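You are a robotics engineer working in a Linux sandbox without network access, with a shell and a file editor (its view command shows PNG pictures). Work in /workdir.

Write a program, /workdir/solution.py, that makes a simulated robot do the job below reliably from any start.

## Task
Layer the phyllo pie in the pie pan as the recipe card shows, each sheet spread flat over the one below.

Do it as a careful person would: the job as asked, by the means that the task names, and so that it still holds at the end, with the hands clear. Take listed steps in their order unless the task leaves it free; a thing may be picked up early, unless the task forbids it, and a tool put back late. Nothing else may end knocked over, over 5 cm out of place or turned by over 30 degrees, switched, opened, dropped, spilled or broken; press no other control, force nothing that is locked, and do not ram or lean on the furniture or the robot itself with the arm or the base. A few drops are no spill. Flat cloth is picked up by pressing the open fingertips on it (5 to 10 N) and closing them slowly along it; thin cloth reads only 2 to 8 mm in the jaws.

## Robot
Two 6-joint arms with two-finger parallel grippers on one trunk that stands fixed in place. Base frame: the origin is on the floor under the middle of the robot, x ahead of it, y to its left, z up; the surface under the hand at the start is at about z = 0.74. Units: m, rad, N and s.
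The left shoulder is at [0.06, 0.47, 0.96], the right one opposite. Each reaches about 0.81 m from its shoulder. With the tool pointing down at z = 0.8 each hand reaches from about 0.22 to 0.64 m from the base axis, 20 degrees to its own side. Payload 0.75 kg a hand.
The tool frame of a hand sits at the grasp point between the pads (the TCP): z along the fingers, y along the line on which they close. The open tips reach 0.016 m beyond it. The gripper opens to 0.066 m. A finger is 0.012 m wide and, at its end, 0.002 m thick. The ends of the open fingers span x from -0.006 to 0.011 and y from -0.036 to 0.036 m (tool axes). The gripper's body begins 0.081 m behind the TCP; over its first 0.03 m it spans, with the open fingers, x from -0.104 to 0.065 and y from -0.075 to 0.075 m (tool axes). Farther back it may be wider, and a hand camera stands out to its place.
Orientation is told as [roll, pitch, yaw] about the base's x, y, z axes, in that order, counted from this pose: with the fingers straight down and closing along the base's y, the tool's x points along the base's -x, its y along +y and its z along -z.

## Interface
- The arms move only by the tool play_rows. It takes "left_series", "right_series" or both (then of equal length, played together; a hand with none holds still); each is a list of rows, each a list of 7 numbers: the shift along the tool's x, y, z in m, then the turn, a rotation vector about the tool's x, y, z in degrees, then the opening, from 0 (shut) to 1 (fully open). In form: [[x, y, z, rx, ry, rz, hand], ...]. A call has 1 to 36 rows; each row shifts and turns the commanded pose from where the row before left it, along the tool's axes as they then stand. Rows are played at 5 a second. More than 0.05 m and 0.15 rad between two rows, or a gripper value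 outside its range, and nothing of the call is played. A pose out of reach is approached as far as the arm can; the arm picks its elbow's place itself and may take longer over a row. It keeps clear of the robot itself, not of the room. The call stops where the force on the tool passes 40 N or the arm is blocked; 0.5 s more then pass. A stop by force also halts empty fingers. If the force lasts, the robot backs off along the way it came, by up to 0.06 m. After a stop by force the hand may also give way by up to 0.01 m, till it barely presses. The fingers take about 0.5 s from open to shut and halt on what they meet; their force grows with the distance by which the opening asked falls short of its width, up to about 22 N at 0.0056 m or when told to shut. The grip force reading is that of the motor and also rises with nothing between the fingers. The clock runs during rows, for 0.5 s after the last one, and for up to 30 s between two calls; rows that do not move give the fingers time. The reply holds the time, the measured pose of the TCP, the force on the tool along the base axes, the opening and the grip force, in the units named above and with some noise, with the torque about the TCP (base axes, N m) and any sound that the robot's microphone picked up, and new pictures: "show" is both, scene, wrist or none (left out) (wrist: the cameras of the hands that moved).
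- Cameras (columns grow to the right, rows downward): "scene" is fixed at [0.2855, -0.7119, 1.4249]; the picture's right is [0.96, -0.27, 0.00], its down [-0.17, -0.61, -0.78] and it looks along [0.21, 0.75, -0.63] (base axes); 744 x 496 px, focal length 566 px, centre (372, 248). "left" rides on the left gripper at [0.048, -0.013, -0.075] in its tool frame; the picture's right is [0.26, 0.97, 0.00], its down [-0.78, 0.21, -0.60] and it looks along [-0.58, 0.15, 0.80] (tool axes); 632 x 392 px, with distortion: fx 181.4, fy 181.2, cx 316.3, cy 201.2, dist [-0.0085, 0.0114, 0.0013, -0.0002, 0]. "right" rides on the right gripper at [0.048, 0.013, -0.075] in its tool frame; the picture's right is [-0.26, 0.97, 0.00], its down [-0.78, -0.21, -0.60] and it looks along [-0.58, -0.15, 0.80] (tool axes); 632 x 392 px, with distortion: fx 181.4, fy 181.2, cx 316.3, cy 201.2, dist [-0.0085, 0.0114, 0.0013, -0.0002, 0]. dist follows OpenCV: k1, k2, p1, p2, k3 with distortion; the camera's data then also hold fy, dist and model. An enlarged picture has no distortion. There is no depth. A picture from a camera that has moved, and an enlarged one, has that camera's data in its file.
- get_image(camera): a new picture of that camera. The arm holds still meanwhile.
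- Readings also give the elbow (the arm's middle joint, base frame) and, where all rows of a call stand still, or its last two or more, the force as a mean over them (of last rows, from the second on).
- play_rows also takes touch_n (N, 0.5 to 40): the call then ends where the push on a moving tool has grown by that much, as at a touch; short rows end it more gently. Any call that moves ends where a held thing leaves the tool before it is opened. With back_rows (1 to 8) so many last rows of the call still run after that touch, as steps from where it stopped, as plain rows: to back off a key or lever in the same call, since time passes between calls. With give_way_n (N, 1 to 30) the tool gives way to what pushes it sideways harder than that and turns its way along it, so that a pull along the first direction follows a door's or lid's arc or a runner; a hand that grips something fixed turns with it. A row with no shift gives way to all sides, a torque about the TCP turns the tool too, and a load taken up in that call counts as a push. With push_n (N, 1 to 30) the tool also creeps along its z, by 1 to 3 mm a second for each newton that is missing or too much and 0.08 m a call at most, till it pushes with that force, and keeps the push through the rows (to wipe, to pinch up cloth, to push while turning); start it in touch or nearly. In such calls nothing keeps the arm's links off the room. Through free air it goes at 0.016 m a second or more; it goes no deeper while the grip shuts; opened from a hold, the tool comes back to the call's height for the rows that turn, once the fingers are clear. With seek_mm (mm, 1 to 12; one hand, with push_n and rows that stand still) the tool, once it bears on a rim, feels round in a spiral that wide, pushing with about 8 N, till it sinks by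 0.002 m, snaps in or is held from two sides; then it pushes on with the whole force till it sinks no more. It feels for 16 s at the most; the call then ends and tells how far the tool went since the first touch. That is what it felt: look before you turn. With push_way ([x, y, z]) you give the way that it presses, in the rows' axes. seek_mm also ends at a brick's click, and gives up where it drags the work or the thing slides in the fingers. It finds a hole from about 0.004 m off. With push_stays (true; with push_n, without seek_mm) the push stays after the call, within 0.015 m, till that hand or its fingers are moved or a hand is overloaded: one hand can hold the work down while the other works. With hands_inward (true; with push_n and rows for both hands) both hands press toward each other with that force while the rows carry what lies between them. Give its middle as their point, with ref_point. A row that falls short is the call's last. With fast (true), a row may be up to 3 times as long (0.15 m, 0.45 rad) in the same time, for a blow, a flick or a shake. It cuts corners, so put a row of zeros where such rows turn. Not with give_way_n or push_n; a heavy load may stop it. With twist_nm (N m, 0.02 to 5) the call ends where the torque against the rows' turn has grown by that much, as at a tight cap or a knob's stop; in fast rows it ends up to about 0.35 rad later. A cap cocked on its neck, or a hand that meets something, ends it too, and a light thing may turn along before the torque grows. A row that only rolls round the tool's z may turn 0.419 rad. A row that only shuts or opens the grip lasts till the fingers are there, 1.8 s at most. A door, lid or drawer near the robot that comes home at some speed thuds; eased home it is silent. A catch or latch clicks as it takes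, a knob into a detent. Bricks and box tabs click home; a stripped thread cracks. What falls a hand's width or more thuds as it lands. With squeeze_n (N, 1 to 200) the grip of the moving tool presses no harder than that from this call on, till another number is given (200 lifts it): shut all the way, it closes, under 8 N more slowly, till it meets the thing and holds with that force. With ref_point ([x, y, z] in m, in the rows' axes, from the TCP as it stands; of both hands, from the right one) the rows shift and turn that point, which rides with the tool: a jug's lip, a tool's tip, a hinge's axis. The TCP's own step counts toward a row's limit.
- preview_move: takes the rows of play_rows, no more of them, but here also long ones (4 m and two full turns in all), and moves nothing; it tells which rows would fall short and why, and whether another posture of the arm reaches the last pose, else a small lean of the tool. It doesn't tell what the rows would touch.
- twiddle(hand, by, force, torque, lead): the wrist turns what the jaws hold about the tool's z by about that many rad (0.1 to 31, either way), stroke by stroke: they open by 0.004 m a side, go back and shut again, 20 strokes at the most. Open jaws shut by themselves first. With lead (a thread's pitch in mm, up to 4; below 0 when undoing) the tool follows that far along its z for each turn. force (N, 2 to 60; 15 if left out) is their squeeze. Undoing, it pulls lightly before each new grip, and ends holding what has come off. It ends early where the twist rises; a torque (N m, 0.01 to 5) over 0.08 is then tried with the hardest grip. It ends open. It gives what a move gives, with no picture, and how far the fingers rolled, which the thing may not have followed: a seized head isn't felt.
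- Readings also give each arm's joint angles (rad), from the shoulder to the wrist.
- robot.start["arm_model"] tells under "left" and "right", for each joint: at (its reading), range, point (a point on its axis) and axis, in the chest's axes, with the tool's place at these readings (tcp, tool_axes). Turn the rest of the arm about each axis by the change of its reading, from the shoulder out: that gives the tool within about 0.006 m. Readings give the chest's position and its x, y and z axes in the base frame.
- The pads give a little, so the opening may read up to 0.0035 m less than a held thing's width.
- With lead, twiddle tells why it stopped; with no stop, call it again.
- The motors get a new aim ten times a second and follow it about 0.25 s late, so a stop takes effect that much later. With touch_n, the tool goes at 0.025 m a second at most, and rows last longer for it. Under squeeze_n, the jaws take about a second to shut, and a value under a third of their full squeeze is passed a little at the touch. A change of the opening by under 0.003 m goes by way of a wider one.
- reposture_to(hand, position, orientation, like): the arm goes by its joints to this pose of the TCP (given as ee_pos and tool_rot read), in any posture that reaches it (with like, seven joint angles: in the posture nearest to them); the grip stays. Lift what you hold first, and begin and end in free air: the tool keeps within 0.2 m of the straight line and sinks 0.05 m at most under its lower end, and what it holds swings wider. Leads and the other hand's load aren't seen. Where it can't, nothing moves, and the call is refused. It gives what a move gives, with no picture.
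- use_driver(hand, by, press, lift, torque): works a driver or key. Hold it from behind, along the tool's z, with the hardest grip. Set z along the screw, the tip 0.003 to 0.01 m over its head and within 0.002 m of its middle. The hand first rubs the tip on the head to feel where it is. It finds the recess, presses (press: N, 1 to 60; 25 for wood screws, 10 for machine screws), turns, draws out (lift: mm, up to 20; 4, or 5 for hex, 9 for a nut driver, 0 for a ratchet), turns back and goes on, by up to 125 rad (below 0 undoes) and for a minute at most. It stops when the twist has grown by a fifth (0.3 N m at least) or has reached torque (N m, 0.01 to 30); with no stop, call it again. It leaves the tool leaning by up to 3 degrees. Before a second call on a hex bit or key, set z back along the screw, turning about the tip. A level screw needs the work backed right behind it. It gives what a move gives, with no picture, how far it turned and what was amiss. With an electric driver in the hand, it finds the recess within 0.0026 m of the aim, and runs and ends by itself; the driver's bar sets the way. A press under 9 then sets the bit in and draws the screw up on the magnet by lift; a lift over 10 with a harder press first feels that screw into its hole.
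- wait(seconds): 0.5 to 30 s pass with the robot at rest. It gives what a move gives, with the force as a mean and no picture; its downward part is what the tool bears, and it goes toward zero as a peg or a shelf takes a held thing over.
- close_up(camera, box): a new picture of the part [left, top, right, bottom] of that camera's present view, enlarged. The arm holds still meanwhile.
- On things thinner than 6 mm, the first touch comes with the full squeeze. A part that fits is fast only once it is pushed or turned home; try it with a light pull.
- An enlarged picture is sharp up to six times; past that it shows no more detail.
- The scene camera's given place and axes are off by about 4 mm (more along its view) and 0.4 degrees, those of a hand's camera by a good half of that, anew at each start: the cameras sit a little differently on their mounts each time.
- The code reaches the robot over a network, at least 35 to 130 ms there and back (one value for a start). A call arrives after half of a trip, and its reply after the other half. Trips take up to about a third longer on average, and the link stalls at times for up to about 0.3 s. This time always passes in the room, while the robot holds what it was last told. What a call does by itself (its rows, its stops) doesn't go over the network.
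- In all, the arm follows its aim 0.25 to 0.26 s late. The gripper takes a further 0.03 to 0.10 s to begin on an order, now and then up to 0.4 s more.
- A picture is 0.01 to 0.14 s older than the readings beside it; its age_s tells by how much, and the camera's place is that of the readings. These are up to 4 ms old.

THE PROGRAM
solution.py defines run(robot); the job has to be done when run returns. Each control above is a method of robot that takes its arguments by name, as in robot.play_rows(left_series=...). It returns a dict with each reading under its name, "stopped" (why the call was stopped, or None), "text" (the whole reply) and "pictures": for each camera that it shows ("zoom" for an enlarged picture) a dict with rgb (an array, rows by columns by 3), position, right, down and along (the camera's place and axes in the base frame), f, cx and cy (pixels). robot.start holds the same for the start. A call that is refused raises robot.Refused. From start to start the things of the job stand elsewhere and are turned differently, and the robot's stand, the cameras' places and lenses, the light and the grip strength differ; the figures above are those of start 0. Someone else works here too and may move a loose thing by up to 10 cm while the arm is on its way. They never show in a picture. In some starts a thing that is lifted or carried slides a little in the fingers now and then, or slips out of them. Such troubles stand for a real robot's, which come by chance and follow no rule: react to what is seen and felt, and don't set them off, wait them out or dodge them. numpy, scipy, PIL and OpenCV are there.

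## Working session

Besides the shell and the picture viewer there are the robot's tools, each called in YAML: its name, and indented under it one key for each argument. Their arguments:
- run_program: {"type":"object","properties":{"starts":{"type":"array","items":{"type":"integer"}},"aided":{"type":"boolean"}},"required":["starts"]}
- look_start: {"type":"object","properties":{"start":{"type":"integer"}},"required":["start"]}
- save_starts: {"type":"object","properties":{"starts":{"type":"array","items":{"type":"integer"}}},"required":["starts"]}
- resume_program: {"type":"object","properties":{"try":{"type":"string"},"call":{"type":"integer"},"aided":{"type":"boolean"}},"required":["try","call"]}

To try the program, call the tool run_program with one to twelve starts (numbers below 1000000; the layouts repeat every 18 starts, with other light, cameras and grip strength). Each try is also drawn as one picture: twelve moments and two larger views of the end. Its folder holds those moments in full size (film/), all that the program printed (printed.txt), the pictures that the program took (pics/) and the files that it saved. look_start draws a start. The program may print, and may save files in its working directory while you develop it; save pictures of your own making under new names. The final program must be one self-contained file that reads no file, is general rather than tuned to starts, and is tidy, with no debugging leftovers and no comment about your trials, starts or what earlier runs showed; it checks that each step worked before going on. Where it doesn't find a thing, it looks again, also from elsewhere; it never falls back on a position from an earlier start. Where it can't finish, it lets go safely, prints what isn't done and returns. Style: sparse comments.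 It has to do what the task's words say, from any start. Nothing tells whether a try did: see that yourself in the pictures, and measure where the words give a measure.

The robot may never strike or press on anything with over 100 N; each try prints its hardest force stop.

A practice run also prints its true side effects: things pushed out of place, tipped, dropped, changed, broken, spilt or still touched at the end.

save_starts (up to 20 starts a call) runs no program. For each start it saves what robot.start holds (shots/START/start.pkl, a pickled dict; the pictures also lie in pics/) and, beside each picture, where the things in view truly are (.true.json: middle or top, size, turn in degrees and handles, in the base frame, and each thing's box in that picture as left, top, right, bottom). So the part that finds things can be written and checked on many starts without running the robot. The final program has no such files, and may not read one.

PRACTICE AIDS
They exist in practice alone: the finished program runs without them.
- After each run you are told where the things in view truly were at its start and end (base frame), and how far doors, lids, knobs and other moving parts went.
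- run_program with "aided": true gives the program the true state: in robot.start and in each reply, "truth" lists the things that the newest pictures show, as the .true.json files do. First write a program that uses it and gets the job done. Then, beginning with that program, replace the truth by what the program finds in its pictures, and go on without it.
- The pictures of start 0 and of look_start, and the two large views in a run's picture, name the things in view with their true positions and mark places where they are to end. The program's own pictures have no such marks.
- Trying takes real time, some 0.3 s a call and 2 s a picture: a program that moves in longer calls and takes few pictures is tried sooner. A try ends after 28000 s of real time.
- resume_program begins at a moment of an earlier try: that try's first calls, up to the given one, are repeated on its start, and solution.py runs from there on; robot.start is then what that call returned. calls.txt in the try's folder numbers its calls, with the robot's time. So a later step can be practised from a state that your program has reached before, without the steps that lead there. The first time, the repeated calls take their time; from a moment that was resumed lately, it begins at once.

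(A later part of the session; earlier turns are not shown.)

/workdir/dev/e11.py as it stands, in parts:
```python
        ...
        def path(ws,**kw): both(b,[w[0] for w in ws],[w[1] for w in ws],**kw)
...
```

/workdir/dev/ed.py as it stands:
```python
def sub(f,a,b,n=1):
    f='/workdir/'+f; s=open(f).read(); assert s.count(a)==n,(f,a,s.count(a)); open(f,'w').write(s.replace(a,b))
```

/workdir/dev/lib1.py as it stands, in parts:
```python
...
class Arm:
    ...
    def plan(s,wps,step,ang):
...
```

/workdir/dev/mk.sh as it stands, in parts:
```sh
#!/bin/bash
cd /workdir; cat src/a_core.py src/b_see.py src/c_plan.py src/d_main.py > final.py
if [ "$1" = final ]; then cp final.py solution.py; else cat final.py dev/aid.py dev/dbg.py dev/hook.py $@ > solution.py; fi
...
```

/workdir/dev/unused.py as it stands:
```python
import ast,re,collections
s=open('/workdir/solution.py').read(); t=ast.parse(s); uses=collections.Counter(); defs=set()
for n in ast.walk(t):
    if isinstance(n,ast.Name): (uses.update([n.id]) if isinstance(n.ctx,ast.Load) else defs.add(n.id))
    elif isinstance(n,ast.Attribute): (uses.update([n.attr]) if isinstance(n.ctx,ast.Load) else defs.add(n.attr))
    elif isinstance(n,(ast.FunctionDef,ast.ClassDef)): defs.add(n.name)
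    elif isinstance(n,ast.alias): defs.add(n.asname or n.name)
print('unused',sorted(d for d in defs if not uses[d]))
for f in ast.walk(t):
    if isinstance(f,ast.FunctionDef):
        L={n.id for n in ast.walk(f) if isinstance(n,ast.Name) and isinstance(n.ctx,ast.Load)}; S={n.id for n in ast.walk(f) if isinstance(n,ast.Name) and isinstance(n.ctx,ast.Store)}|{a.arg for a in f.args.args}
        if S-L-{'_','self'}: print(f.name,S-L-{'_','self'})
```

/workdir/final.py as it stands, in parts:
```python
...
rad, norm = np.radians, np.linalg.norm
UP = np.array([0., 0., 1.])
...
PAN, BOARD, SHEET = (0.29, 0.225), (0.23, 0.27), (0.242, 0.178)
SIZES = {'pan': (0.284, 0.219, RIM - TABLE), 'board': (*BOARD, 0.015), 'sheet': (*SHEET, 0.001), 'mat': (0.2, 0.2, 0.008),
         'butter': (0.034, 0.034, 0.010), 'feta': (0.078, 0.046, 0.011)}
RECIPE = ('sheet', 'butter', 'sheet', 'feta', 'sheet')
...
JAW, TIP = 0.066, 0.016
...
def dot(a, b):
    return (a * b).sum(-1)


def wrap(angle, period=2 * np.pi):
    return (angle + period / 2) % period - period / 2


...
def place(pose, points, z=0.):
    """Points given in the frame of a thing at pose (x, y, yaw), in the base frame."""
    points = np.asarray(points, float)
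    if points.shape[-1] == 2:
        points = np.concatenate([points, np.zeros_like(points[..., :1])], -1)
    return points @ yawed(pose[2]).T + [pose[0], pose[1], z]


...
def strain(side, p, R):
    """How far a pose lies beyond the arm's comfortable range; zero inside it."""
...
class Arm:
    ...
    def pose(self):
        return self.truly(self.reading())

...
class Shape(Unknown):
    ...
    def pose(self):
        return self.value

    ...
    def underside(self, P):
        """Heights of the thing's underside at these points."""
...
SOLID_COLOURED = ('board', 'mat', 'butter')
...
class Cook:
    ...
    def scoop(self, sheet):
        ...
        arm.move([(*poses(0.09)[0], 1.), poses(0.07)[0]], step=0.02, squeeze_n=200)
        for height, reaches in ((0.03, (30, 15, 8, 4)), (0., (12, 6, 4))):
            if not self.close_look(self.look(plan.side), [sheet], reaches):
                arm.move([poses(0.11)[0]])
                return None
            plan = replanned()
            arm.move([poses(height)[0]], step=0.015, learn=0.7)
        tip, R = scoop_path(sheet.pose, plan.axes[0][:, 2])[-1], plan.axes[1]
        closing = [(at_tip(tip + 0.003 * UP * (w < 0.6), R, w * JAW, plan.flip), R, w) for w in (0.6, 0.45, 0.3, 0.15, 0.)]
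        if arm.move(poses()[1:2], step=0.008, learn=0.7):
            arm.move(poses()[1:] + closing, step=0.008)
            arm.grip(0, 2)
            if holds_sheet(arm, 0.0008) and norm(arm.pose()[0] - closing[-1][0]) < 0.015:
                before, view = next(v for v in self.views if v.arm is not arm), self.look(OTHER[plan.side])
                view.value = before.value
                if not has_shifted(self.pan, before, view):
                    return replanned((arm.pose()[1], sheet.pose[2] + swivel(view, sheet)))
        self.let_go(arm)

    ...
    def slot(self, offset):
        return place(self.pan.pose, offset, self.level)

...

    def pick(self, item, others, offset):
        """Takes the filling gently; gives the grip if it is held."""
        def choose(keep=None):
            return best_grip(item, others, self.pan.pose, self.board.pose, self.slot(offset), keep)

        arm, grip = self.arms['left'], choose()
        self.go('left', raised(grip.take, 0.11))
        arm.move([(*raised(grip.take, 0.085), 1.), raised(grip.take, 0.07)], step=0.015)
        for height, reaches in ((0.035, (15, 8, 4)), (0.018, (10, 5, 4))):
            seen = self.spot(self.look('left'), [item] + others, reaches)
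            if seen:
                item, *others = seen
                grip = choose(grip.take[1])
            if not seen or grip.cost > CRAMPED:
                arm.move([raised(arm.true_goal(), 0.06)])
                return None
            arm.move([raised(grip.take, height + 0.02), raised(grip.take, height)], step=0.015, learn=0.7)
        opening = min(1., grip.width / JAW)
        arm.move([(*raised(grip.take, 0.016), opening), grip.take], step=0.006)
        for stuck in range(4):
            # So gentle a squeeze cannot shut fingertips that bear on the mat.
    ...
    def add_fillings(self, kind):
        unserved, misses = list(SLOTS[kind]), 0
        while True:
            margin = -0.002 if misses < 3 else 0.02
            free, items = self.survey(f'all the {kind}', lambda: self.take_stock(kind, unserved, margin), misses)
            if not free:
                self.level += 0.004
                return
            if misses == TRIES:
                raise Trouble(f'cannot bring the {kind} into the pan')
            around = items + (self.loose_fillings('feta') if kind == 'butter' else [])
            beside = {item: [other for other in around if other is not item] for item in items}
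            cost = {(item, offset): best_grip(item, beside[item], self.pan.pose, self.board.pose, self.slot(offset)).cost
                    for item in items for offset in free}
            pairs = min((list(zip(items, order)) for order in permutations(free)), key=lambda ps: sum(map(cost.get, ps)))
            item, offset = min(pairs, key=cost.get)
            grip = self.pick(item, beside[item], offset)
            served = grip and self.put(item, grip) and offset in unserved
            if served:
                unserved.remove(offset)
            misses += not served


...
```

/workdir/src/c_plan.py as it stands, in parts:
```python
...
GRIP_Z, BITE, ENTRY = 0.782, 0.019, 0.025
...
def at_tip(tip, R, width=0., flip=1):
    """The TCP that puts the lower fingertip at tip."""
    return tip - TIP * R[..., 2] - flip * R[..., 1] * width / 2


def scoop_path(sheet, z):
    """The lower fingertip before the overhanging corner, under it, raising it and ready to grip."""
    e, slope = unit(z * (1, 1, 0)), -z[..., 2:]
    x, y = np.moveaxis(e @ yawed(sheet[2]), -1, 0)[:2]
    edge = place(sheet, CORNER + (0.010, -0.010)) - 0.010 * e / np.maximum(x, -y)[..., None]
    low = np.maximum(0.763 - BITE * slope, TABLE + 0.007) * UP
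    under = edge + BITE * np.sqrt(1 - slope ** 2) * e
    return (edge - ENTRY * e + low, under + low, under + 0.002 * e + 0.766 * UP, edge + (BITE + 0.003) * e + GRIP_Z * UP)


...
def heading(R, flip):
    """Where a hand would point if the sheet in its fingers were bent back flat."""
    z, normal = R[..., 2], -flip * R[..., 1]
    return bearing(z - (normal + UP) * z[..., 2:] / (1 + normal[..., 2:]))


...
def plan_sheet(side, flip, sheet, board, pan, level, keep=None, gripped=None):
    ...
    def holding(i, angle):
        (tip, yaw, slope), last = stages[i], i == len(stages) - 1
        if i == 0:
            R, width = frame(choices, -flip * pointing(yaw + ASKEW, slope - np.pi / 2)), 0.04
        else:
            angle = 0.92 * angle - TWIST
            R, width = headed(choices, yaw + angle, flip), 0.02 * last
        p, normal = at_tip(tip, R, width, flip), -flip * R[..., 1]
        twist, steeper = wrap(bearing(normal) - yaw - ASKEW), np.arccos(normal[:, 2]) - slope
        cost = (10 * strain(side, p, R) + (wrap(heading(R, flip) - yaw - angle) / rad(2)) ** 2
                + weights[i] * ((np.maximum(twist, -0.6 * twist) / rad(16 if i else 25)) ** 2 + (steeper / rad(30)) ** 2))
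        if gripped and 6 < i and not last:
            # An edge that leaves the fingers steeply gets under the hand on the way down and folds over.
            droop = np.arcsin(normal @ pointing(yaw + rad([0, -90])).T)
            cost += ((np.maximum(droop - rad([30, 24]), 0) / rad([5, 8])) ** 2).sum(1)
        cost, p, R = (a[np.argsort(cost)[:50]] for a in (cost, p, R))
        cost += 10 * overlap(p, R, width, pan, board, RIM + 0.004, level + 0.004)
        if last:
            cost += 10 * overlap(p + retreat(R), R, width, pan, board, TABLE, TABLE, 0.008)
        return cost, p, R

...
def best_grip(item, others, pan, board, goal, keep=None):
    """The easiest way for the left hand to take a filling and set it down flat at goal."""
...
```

```bash
cd /workdir && cat src/b_see.py
```

```text
# ---------------------------------------------------------------- seeing

# The fingers' silhouettes in the left camera, in focal lengths from the picture's centre.
SHUT_FINGERS = [[(-1.2, 1.2), (-.68, .35), (-.6, 0), (-.47, -.16), (-.3, -.13), (.03, -.23), (.52, .05), (.8, .08),
                 (.93, .38), (1.2, 1.2)]]
OPEN_FINGERS = [[(-1.8, -.38), (-1.1, -.27), (-.31, -.3), (-.3, -.22), (-.95, 1.2), (-1.8, 1.2)],
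                [(.29, -.04), (.33, -.14), (1., .2), (1.4, .25), (1.8, .5), (1.8, 1.2), (.5, 1.2)]]

VIEW_DOUBT, SHAPE_DRIFT, EDGE_WEIGHT = np.repeat([0.012, 0.002], 3), np.array([0.001, 0.001, 0.004]), 0.09


def sample(image, uv):
    uv = np.float32(uv - 0.5)
    flat = uv.reshape(-1, uv.shape[-2], 2)
    return cv2.remap(image, flat, None, cv2.INTER_LINEAR).reshape(uv.shape[:-1] + image.shape[2:])


def ramp(value, low, high):
    return np.clip((value - low) / (high - low), 0, 1)


def hues(rgb):
    """Brightness, redness and yellowness of colours given relative to the table's."""
    r, g, b = np.moveaxis(rgb + 0.04, -1, 0)
    return g - 0.04, np.log(r / g), np.log(g / b)


def gold(rgb):
    return 1.4 * rgb[..., 1] - rgb[..., 2]


def likeness(kind, rgb):
    light, red, yellow = hues(rgb)
    if kind == 'sheet':
        return ramp(light, 1.1, 1.3) * ramp(yellow, 0.02, 0.06) * ramp(yellow, 0.38, 0.28)
    if kind == 'board':
        return ramp(red, 0.12, 0.24) * ramp(yellow, 0.6, 0.45)
    if kind == 'mat':
        return ramp(red + yellow, -0.2, -0.45)
    if kind == 'butter':
        return ramp(yellow, 0.13, 0.25) * ramp(red, 0.35, 0.25) * ramp(light, 0.3, 0.5)
    return ramp(light, 1.1, 1.45) * ramp(yellow, 0.13, 0.07)


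class View(Unknown):
    """A picture; unknown is the error (turn about the TCP, then shift) of its camera beyond the arm's offsets."""

    def __init__(self, picture, arm):
        self.picture, self.arm = picture, arm
        self.rgb = cv2.GaussianBlur(np.asarray(picture['rgb'], np.float32), (0, 0), 0.6)
        self.position = np.array(picture['position'], float)
        self.axes = np.array([picture[k] for k in ('right', 'down', 'along')], float)
        self.focal = np.array([picture['f'], picture.get('fy', picture['f'])])
        self.centre = np.array([picture['cx'], picture['cy']])
        self.pivot, self.levers = arm.reading()[0], levers(arm.side, *arm.reading())
        super().__init__(arm.rest_at(self.pivot), np.diag(VIEW_DOUBT ** 2))
        free = np.ones(self.rgb.shape[:2], np.uint8)
        for finger in (SHUT_FINGERS if arm.width < 0.01 else OPEN_FINGERS):
            cv2.fillPoly(free, [np.int32(np.array(finger) * (SIDE[arm.side], 1) * self.focal + self.centre)], 0)
        self.free = cv2.erode(free, np.ones((7, 7)), borderValue=0).astype(np.float32)
        if arm.white is None:
            rgb, seen = self.look_at(place((0.48, 0, 0), square(0.45, 0.01)[27:63], TABLE), 1.)
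            arm.white = np.median(rgb[seen], 0)

    def eye(self):
        error = self.levers @ self.arm.offsets.value + self.value
        T = turn(error[:3])
        return self.pivot + error[3:] + T @ (self.position - self.pivot), self.axes @ T.T

    def project(self, points):
        position, axes = self.eye()
        d = (points - position) @ axes.T
        xy = d[..., :2] / np.maximum(d[..., 2:], 0.3 * norm(d, axis=-1, keepdims=True))
        k1, k2, p1, p2, k3 = self.picture.get('dist', (0,) * 5)
        x, y, r = xy[..., 0], xy[..., 1], dot(xy, xy)
        s = 1 + r * (k1 + r * (k2 + r * k3))
        bent = np.stack([x * s + 2 * p1 * x * y + p2 * (r + 2 * x * x),
                         y * s + p1 * (r + 2 * y * y) + 2 * p2 * x * y], -1)
        return bent * self.focal + self.centre

    def colours(self, uv, white=None):
        raw = sample(self.rgb, uv)
        rgb = raw / (self.arm.white if white is None else white)
        # Where red and green are overexposed, they are guessed from blue as if it were dough.
        guess = np.minimum(rgb[..., 2:], 1.47) * np.float32((1.1, 1.09, 1))
        return rgb + ramp(raw, 247, 254) * (guess - rgb).clip(0), sample(self.free, uv) > 0.99

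    def look_at(self, points, white=None):
        """Colours at these points and whether they are in sight."""
        return self.colours(self.project(points), white)


class Shape(Unknown):
    """A flat rectangular thing at pose (x, y, yaw), lying on another shape or on the table."""

    def __init__(self, kind, pose, on=None):
        super().__init__(pose, np.diag(np.square((0.05, 0.05, 0.3))))
        self.kind, self.on, self.support = kind, on, 0.
        self.at_pan = on is not None and on.kind == 'pan'
        self.size, self.thickness = np.array(SIZES[kind][:2]), SIZES[kind][2]

    @property
    def pose(self):
        return self.value

    def outline(self, spacing=0.005):
        points, normals = [], []
        margin = {'pan': 0.025, 'board': 0.012, 'mat': 0.012}.get(self.kind, 0.004)
        for axis in (0, 1):
            half = self.size[1 - axis] / 2 - margin
            along = np.linspace(-half, half, max(int(2 * half / spacing), 10))
            for normal in (np.eye(2)[axis], -np.eye(2)[axis]):
                points.append(normal * self.size / 2 + np.outer(along, np.eye(2)[1 - axis]))
                normals.append(np.tile(normal, (len(along), 1)))
        return np.vstack(points), np.vstack(normals)

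    def underside(self, P):
        """Heights of the thing's underside at these points."""
        flat = np.zeros(P.shape[:-1])
        if self.on is None:
            return flat + (BOARD_TOP - self.thickness if self.kind == 'board' else TABLE)
        top, beyond = self.on.underside(P) + self.on.thickness, self.on.beyond
        if self.kind == 'sheet':
            return np.maximum(top - 13 * beyond(P).max(-1).clip(0) ** 2, TABLE)
        middle, corners = beyond(place(self.pose, (0, 0))), beyond(self.corners())
        edge, tipped = middle.argmax(), ramp(middle.max(), -0.002, 0.004)
        if corners.min(0).max() > -0.002:
            return flat + TABLE
        if self.at_pan and middle.max() < -0.004:
            leans = ramp(corners.max(), -0.004, 0.002)
            return PAN_FLOOR + leans * (RIM - PAN_FLOOR) * (1 - beyond(P)[..., edge] / corners[:, edge].min())
        return top - tipped * self.on.thickness * beyond(P)[..., edge] / max(corners[:, edge].max(), 0.01)

    def top(self, P):
        """How low a fingertip can go at these points."""
        beyond = self.beyond(P).max(-1)
        return TABLE + self.thickness * ((beyond < 0.008) & ((beyond > -0.012) | (self.kind != 'pan')))

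    def corners(self):
        return place(self.pose, self.size / 2 * [(1, 1), (1, -1), (-1, 1), (-1, -1)])

    def beyond(self, P):
        return abs(local(self.pose, P)[..., :2]) - self.size / 2

    def rim(self, eye):
        """Points of the outline as seen from eye, in the thing's own frame, and their outward normals."""
        points, normals = self.outline()
        P = place(self.pose, points)
        side_shows = dot(place((0, 0, self.pose[2]), normals), eye - P) > 0
        return np.c_[points, self.underside(P) + self.thickness * ~(side_shows & (self.kind in SOLID_COLOURED))], normals


SOLID_COLOURED = ('board', 'mat', 'butter')
FILLING_TOP, TINTS = 0.755, {'butter': 0.3, 'feta': -0.05}


def wall_shows(P, outward, eye):
    return dot(outward, eye - P) < 0.2 * (eye[2] - RIM)


def edge_strength(shape, rgb):
    """How much each place along outward colour profiles looks like that thing's edge."""
    light, red, yellow = hues(rgb)
    if shape.kind == 'pan':
        return 5 * gaussian_filter1d(light, 1.5, order=1) * ramp(gaussian_filter1d(light, 1.5), 1.1, 0.9)
    light = rgb[..., 2] if shape.at_pan else light
    light = light / (light.mean(-1, keepdims=True) + 0.1)
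    tint = {'board': red, 'mat': -(red + yellow) / 2, 'butter': gold(rgb) / 2}.get(shape.kind, light)
    return -5 * gaussian_filter1d(tint, 2., order=1)


def match(view, shape, covers, reach):
    """Finds the shape's edges within reach pixels of where they are expected."""
    eye = view.eye()[0]
    points, normals = shape.rim(eye)
    P, normals = place(shape.pose, points), place((0, 0, shape.pose[2]), normals)
    uv = view.project(P)
    along = view.project(P + 1e-3 * np.cross(UP, normals)) - uv
    across = unit(along[:, ::-1] * (1, -1) + 1e-9)
    across *= np.sign(dot(across, view.project(P + 1e-3 * normals) - uv))[:, None]
    offsets = np.arange(-reach - 2, reach + 2.1, 0.5)
    rgb, seen = view.colours(uv[:, None] + offsets[:, None] * across[:, None])
    seen = minimum_filter1d(seen, 7)
    shown = seen[:, len(offsets) // 2] & (norm(along, axis=1) > 0.1) & (unit(eye - P)[:, 2] > 0.35)
    if shape.kind == 'pan':
        dough = likeness('sheet', rgb[:, len(offsets) // 2 - 4:len(offsets) // 2 + 1]).mean(1)
        shown &= wall_shows(P, normals, eye) & (dough < 0.4)
    if shape.kind == 'sheet':
        shown &= points[:, 1] > -SHEET[1] / 2 + 1e-3
    for cover in covers:
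        through = P + (eye - P) * ((cover.underside(P) - P[:, 2]) / (eye[2] - P[:, 2]))[:, None]
        shown &= cover.beyond(through).max(-1) > 0.003
    strength = edge_strength(shape, rgb) * seen
    best = 4 + (strength * np.exp(-0.5 * (offsets / (1.5 * reach)) ** 2))[:, 4:-4].argmax(1)
    low, peak, high = (strength[np.arange(len(best)), best + i] for i in (-1, 0, 1))
    found = shown & (peak > 0.05) & (peak >= np.maximum(low, high))
    offset = offsets[best] + 0.25 * (high - low) / np.maximum(2 * peak - low - high, 1e-6)
    tolerance = np.maximum(2, 0.002 * view.focal[0] / norm(P - eye, axis=1))
    return points[found], across[found], (dot(uv, across) + offset)[found], tolerance[found], shown.sum()


class Belief:
    """All that the accepted pictures have shown of arms, cameras and things, as one normal distribution."""

    def __init__(self):
        self.parts, self.spread, self.pending = [], np.zeros((0, 0)), None

    def fit(self, views, shapes, reaches):
        """Adjusts all unknowns until the outlines lie on the pictures' edges; notes how well each is supported."""
        parts = list(dict.fromkeys(self.parts + [view.arm.offsets for view in views] + views + shapes))
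        ends = np.cumsum([len(part.guess) for part in parts])
        columns = {part: slice(end - len(part.guess), end) for part, end in zip(parts, ends)}
        spread = block_diag(self.spread, *(part.spread for part in parts[len(self.parts):]))
        for shape in shapes:
            spread[columns[shape], columns[shape]] += np.diag(SHAPE_DRIFT ** 2)
        prior = np.linalg.inv(spread)

        def misses(view, shape, points, across, target, *_):
            """The edges' misses in pixels, and how they change with the unknowns."""
            P = place(shape.pose, points)
            miss, *moved = (dot(view.project(P + step), across) - target for step in 1e-4 * np.eye(4, 3, -1))
            slope, slopes = (np.array(moved) - miss).T / 1e-4, np.zeros((len(miss), ends[-1]))
            slopes[:, columns[view]] = -np.c_[np.cross(P - view.pivot, slope), slope]
            slopes[:, columns[view.arm.offsets]] = slopes[:, columns[view]] @ view.levers
            slopes[:, columns[shape]] = np.c_[slope[:, :2], np.cross(P - place(shape.pose, (0, 0)), slope)[:, 2]]
            return miss, slopes

        for reach in reaches:
            matches = [(view, shape, *match(view, shape, [s for s in shapes if s.on is shape], reach))
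                       for view in views for shape in shapes]
            for scale in np.maximum(0.7, reach * np.array([0.5, 0.25, 0.12])):
                miss, slopes = map(np.concatenate, zip(*(misses(*m) for m in matches)))
                weighted = slopes.T * EDGE_WEIGHT / (1 + (miss / scale) ** 2)
                away = np.concatenate([part.value - part.guess for part in parts])
                known = prior + weighted @ slopes
                step = np.linalg.solve(known, prior @ away + weighted @ miss)
                for part in parts:
                    part.value = part.value - step[columns[part]]
        self.pending = parts, known
        counts = np.reshape([((abs(misses(*m)[0]) < m[-2]).sum(), m[-1]) for m in matches], (len(views), -1, 2))
        for shape, (hits, shown) in zip(shapes, counts.sum(0)):
            shape.support = hits / (shown + 5)
        return counts[..., 0] / (counts[..., 1] + 5)

    def settle(self, good):
        """Takes the last fit over if it is good, else forgets it."""
        parts, known = self.pending
        for part in parts:
            part.value = part.guess = part.value if good else part.guess
        if good:
            self.parts, self.spread = parts, np.linalg.inv(known)
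        return good


def square(half, cell):
    steps = np.arange(-half, half, cell) + cell / 2
    return np.stack(np.meshgrid(steps, steps, indexing='ij'), -1)


def mean_over(image, size, cell):
    return cv2.blur(np.float32(image), tuple(int(s / cell / 2) * 2 + 1 for s in size[::-1]),
                    borderType=cv2.BORDER_REPLICATE)


def patch_score(views, kind, P, cell):
    """How well a rectangle around each point has the thing's colour while its surroundings do not."""
    size, scores = np.array(SIZES[kind][:2]), []
    outer = size + size[1] / 3
    share = size.prod() / outer.prod()
    for view in views:
        rgb, seen = view.look_at(P)
        mask, sure = likeness(kind, rgb) * seen, 1.
        if kind == 'board':
            mask, sure = np.maximum(mask, likeness('sheet', rgb)), ramp(mean_over(mask, size, cell), -0.02, 0.03)
        mask = np.where(seen, mask, 0.4)
        inside = mean_over(mask, size, cell)
        scores.append(sure * (inside - 0.7 * (mean_over(mask, outer, cell) - share * inside) / (1 - share)))
    return np.max(scores, 0)


def outline_score(views, kind, P, cell, on_dough=False):
    """How well all four edges of the thing show around each point."""
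    sights, size, total = [(view.eye()[0], *view.look_at(P)) for view in views], SIZES[kind], 1.
    for axis, sign in product((0, 1), (1, -1)):
        edges, weights = 0.03, 0.1
        for eye, rgb, seen in sights:
            light, red, yellow = hues(rgb)
            seen = minimum_filter1d(seen, 5, axis)
            if kind == 'pan':
                floor, wall, outside = (np.roll(light, k * sign, axis) + 0.01 for k in (6, 2, -3))
                inner = wall_shows(P, sign * unit(P.take(1, axis) - P.take(0, axis))[0], eye)
                bright, dark = np.where(inner, (light, wall), (floor, outside))
                edge = ramp(bright / dark, 1.05, 1.25) * ramp(dark, 1., 0.8) * (abs(red + yellow) < 0.25)
                edge = maximum_filter1d(edge, 3, axis)
                seen &= np.roll(likeness('sheet', rgb), sign, axis) < 0.5
            else:
                tint = gold(rgb) if kind == 'butter' else np.where(yellow < 0.2, np.log(light + 0.05), -3)
                if on_dough:
                    tint = 1.5 * yellow if kind == 'butter' else 2.5 * np.log(rgb[..., 2] + 0.05)
                edge = sum(share * ramp(np.roll(tint, k * sign, axis) - np.roll(tint, -k * sign, axis), 0.05, 0.35)
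                           for k, share in ((3, 0.7), (1, 0.3)))
            edges, weights = edges + edge * seen, weights + seen
        line = mean_over(edges / weights, np.roll((cell, 0.8 * size[1 - axis]), axis), cell)
        total = total * np.roll(line, -sign * round(size[axis] / 2 / cell), axis).clip(0.02)
    return total ** 0.25


def search(score_of, views, kind, z, centre, distance, cell, yaws, avoid=()):
    """Places within that distance of centre where a thing of this kind seems to lie, as (score, pose), best first."""
    found, (length, width, _) = [], SIZES[kind]
    grid = square(distance + length / 2 + 0.015, cell)
    for yaw in yaws:
        P = place((*centre[:2], yaw), grid, z)
        score = score_of(views, kind, P, cell)
        score[(P[..., 0] < 0.22) | (P[..., 0] > 0.76) | (norm(grid, axis=-1) > distance)] = 0
        for shape in avoid:
            score[shape.beyond(P).max(-1) < 0.3 * width] = 0
        peaks = np.argwhere((score == maximum_filter(score, 9)) & (score > 0.25))
        found += [(float(score[i, j]), np.r_[P[i, j, :2], yaw]) for i, j in peaks]
    best = []
    for score, pose in sorted(found, key=lambda f: -f[0]):
        if all(norm(pose[:2] - other[:2]) > (0.015 if kind == 'pan' else 0.9 * width) for _, other in best):
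            best.append((score, pose))
    return best


def fan(middle, half, step):
    return middle + rad(np.arange(-half, half + 1, step))


def well_supported(supports, pan):
    """Whether both cameras see board and mat where they are thought to be, and the pan shows."""
    return supports[:, :2].min() > 0.3 and supports[:, :2].mean() > 0.55 and pan.support > 0.3


def find_pan(views, boards, known=None):
    """The known pan if it still seems to stand where it stood, else the likeliest; None if none is seen."""
    found = search(outline_score, views, 'pan', RIM, (0.48, 0.05), 0.27, 0.003, fan(0, 21, 3), boards)
    if known and any(norm((pose - known.pose)[:2]) < 0.018 and score > 0.6 * found[0][0] for score, pose in found):
        return known
    return Shape('pan', found[0][1]) if found else None


def has_shifted(pan, before, after):
    """Whether the pan's rim differs between two pictures from one place, where no dark arm hides it."""
    points, normals = pan.outline()
    P = place(pan.pose, points[:, None] + normals[:, None] * np.arange(-0.03, 0.015, 0.003)[:, None], RIM)
    (old, seen), (new, _) = ((rgb[..., 1], seen) for rgb, seen in (before.look_at(P), after.look_at(P)))
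    clear = seen.all(1) & (new.min(1) > 0.8 * old.min(1).clip(max=0.7))
    alike = dot(*(unit(light[clear] - light[clear].mean(1, keepdims=True) + 1e-6) for light in (old, new)))
    return (alike < 0.6).sum() > 0.25 * (clear.sum() + 10)


def find_room(belief, views):
    """Board, mat and pan, sought all over the table; None if one is not seen."""
    for lean in 0.035 * np.vstack([np.zeros(6), np.eye(2, 6), -np.eye(2, 6)]):
        views[0].value, views[1].value = lean, -lean
        found = [search(patch_score, views, 'board', BOARD_TOP, (0.48, -0.22), 0.3, 0.006, fan(0, 36, 6)),
                 search(patch_score, views, 'mat', TABLE, (0.48, 0.3), 0.3, 0.006, fan(0, 42, 6))]
        if not all(found):
            continue
        room = [Shape(kind, best[0][1]) for kind, best in zip(('board', 'mat'), found)]
        belief.fit(views, room, (25, 14, 8, 4))
        pan = find_pan(views, room)
        if belief.settle(pan and well_supported(belief.fit(views, room + [pan], (4, 4, 3)), pan) and pan.support > 0.5):
            return room + [pan]


def find_top_sheet(view, board):
    """The uppermost sheet of the shingled pile, which is the leftmost."""
    grid = square(0.16, 0.002)[50:110]
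    rgb, seen = view.look_at(place(board.pose, grid, BOARD_TOP))
    bare, across = ((hues(rgb)[0] > 1.15) & seen).mean(0) < 0.5, grid[0, :, 1]
    left, right = across[bare & (across > 0)].min(initial=0.16), across[bare & (across < 0)].max(initial=-0.16)
    if left - right < 0.7 * SHEET[1]:
        return None
    middle = place(board.pose, (-0.019, left - SHEET[1] / 2))
    return Shape('sheet', (*middle[:2], board.pose[2]), board)


def swivel(view, sheet):
    """By how much the sheet has been turned about its near left corner, judged by its left edge."""
    angle, aside, along = np.meshgrid(fan(0, 16, 0.5), np.arange(-0.006, 0.007, 0.001), np.arange(0.1, 0.235, 0.003))
    sights = []
    for side in (-0.003, 0.003):
        P = place(sheet.pose, CORNER + np.stack([along, along * np.tan(angle) + aside + side], -1))
        sights.append(view.look_at(P + sheet.underside(P)[..., None] * UP))
    (inner, seen), (outer, _) = sights
    edge = (seen * (inner - outer)[..., 1].clip(0) / inner[..., 1].clip(1) * likeness('sheet', inner)).mean(-1)
    return angle[..., 0].flat[edge.argmax()] if edge.max() > 0.1 else 0.


def filling_near(view, item, distance):
    """The (score, pose) of a filling like this one within that distance of it."""
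    z = item.underside(item.corners()).mean() + item.thickness if item.at_pan else TABLE + 0.013
    found = search(partial(outline_score, on_dough=item.at_pan), [view], item.kind, z, item.pose, distance, 0.0015,
                   fan(0, 42 if item.kind == 'butter' else 87, 6))
    return found[0] if found and found[0][0] > 0.45 else None


def find_fillings(view, kind, mat, avoid):
    """Fillings of this kind on the mat or the table, surest first."""
    rough = search(patch_score, [view], kind, TABLE + 0.013, (0.48, 0.3), 0.38, 0.004, rad((0, 45, 90, 135)), avoid)
    found = filter(None, (filling_near(view, Shape(kind, pose, mat), 0.025) for _, pose in rough[:8]))
    fillings = []
    for _, pose in sorted(found, key=lambda f: -f[0]):
        if all(norm(pose[:2] - other.pose[:2]) > 0.03 for other in fillings):
            fillings.append(Shape(kind, pose, mat))
    return fillings


def stands_out(views, kind, pose, pan):
    """Whether what lies at this pose is bright and has the filling's tint, as against the nearest dough in the pan."""
    def seen_hues(centre, points):
        sights = [view.look_at(place(centre, points, FILLING_TOP)) for view in views]
        return hues(np.concatenate([rgb[seen] for rgb, seen in sights]))

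    dough = seen_hues(pan.pose, local(pan.pose, pose)[:2].clip((-0.06, -0.03), (0.06, 0.03)) + square(0.06, 0.005))[2]
    light, _, yellow = np.median(seen_hues(pose, square(0.35, 0.07) * SIZES[kind][:2]), 1)
    return light > 1.05 and (yellow - np.percentile(dough, 65)) / TINTS[kind] > 1


def fillings_at_pan(views, kind, pan):
    """The fillings of this kind that lie open on the dough, or at the rim."""
    found = search(partial(outline_score, on_dough=True), views, kind, FILLING_TOP, pan.pose, 0.2, 0.002,
                   fan(0, 40 if kind == 'butter' else 85, 10))
    return [Shape(kind, pose, pan) for score, pose in found
            if score > 0.55 and within(pan.pose, PAN, pose, 0.03) and stands_out(views, kind, pose, pan)]


def filled(views, pan, level):
    """The area of dough that shows in the pan, in sheets; what is too bright to show a colour counts too."""
    sights = [view.look_at(place(pan.pose, square(0.145, 0.005)[:, 7:51], level)) for view in views]
    dough = sum((likeness('sheet', rgb) + (rgb[..., 1] > 1.58) - 0.25) * seen for rgb, seen in sights) > 0
    return dough.sum() * 0.005 ** 2 / np.prod(SHEET)
```

```bash
cd /workdir && python - <<'E'
import sys; sys.path.insert(0,'dev')
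from ed import sub
sub('src/a_core.py',"""(*SHEET, 0.001), 'mat': (0.2, 0.2, 0.008),
         'butter'""","""(*SHEET, 0.001),
         'mat': (0.2, 0.2, 0.008), 'butter'""")
sub('src/b_see.py',"""        side_shows = dot(place((0, 0, self.pose[2]), normals), eye - P) > 0
        return np.c_[points, self.underside(P) + self.thickness * ~(side_shows & (self.kind in SOLID_COLOURED))], normals
""","""        side_shows = (dot(place((0, 0, self.pose[2]), normals), eye - P) > 0) & (self.kind in SOLID_COLOURED)
        return np.c_[points, self.underside(P) + self.thickness * ~side_shows], normals
""")
sub('src/c_plan.py',"    return (edge - ENTRY * e + low, under + low, under + 0.002 * e + 0.766 * UP, edge + (BITE + 0.003) * e + GRIP_Z * UP)",
"    return edge - ENTRY * e + low, under + low, under + 0.002 * e + 0.766 * UP, edge + (BITE + 0.003) * e + GRIP_Z * UP")
sub('src/c_plan.py',"""        cost = (10 * strain(side, p, R) + (wrap(heading(R, flip) - yaw - angle) / rad(2)) ** 2
                + weights[i] * ((np.maximum(twist, -0.6 * twist) / rad(16 if i else 25)) ** 2 + (steeper / rad(30)) ** 2))
        if gripped and 6 < i and not last:
""","""        awry = (np.maximum(twist, -0.6 * twist) / rad(16 if i else 25)) ** 2 + (steeper / rad(30)) ** 2
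        cost = 10 * strain(side, p, R) + (wrap(heading(R, flip) - yaw - angle) / rad(2)) ** 2 + weights[i] * awry
        if gripped and i > 6 and not last:
""")
sub('src/d_main.py',"""        closing = [(at_tip(tip + 0.003 * UP * (w < 0.6), R, w * JAW, plan.flip), R, w) for w in (0.6, 0.45, 0.3, 0.15, 0.)]
""","""        closing = [(at_tip(tip + 0.003 * UP * (w < 0.6), R, w * JAW, plan.flip), R, w)
                   for w in (0.6, 0.45, 0.3, 0.15, 0.)]
""")
sub('src/d_main.py',"""            cost = {(item, offset): best_grip(item, beside[item], self.pan.pose, self.board.pose, self.slot(offset)).cost
                    for item in items for offset in free}
            pairs = min((list(zip(items, order)) for order in permutations(free)), key=lambda ps: sum(map(cost.get, ps)))
            item, offset = min(pairs, key=cost.get)
""","""            cost = {(item, offset): self.grip_for(item, beside[item], offset).cost for item in items for offset in free}
            pairings = [list(zip(items, order)) for order in permutations(free)]
            item, offset = min(min(pairings, key=lambda pairs: sum(map(cost.get, pairs))), key=cost.get)
""")
sub('src/d_main.py',"""    def pick(self, item, others, offset):
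        \"\"\"Takes the filling gently; gives the grip if it is held.\"\"\"
        def choose(keep=None):
            return best_grip(item, others, self.pan.pose, self.board.pose, self.slot(offset), keep)

        arm, grip = self.arms['left'], choose()
""","""    def grip_for(self, item, others, offset, keep=None):
        return best_grip(item, others, self.pan.pose, self.board.pose, self.slot(offset), keep)

    def pick(self, item, others, offset):
        \"\"\"Takes the filling gently; gives the grip if it is held.\"\"\"
        arm, grip = self.arms['left'], self.grip_for(item, others, offset)
""")
sub('src/d_main.py',"grip = choose(grip.take[1])","grip = self.grip_for(item, others, offset, grip.take[1])")
E
dev/mk.sh final; awk 'length>120{print FILENAME": "FNR": "$0}' src/*.py; python dev/unused.py; mkdir -p dev/old/src_072 && cp src/*.py dev/old/src_072/; cmp final.py solution.py && md5sum solution.py
```

```text
unused ['_', 'run']
aa13d7226c2cadb1590fb207177ebf90  solution.py
```

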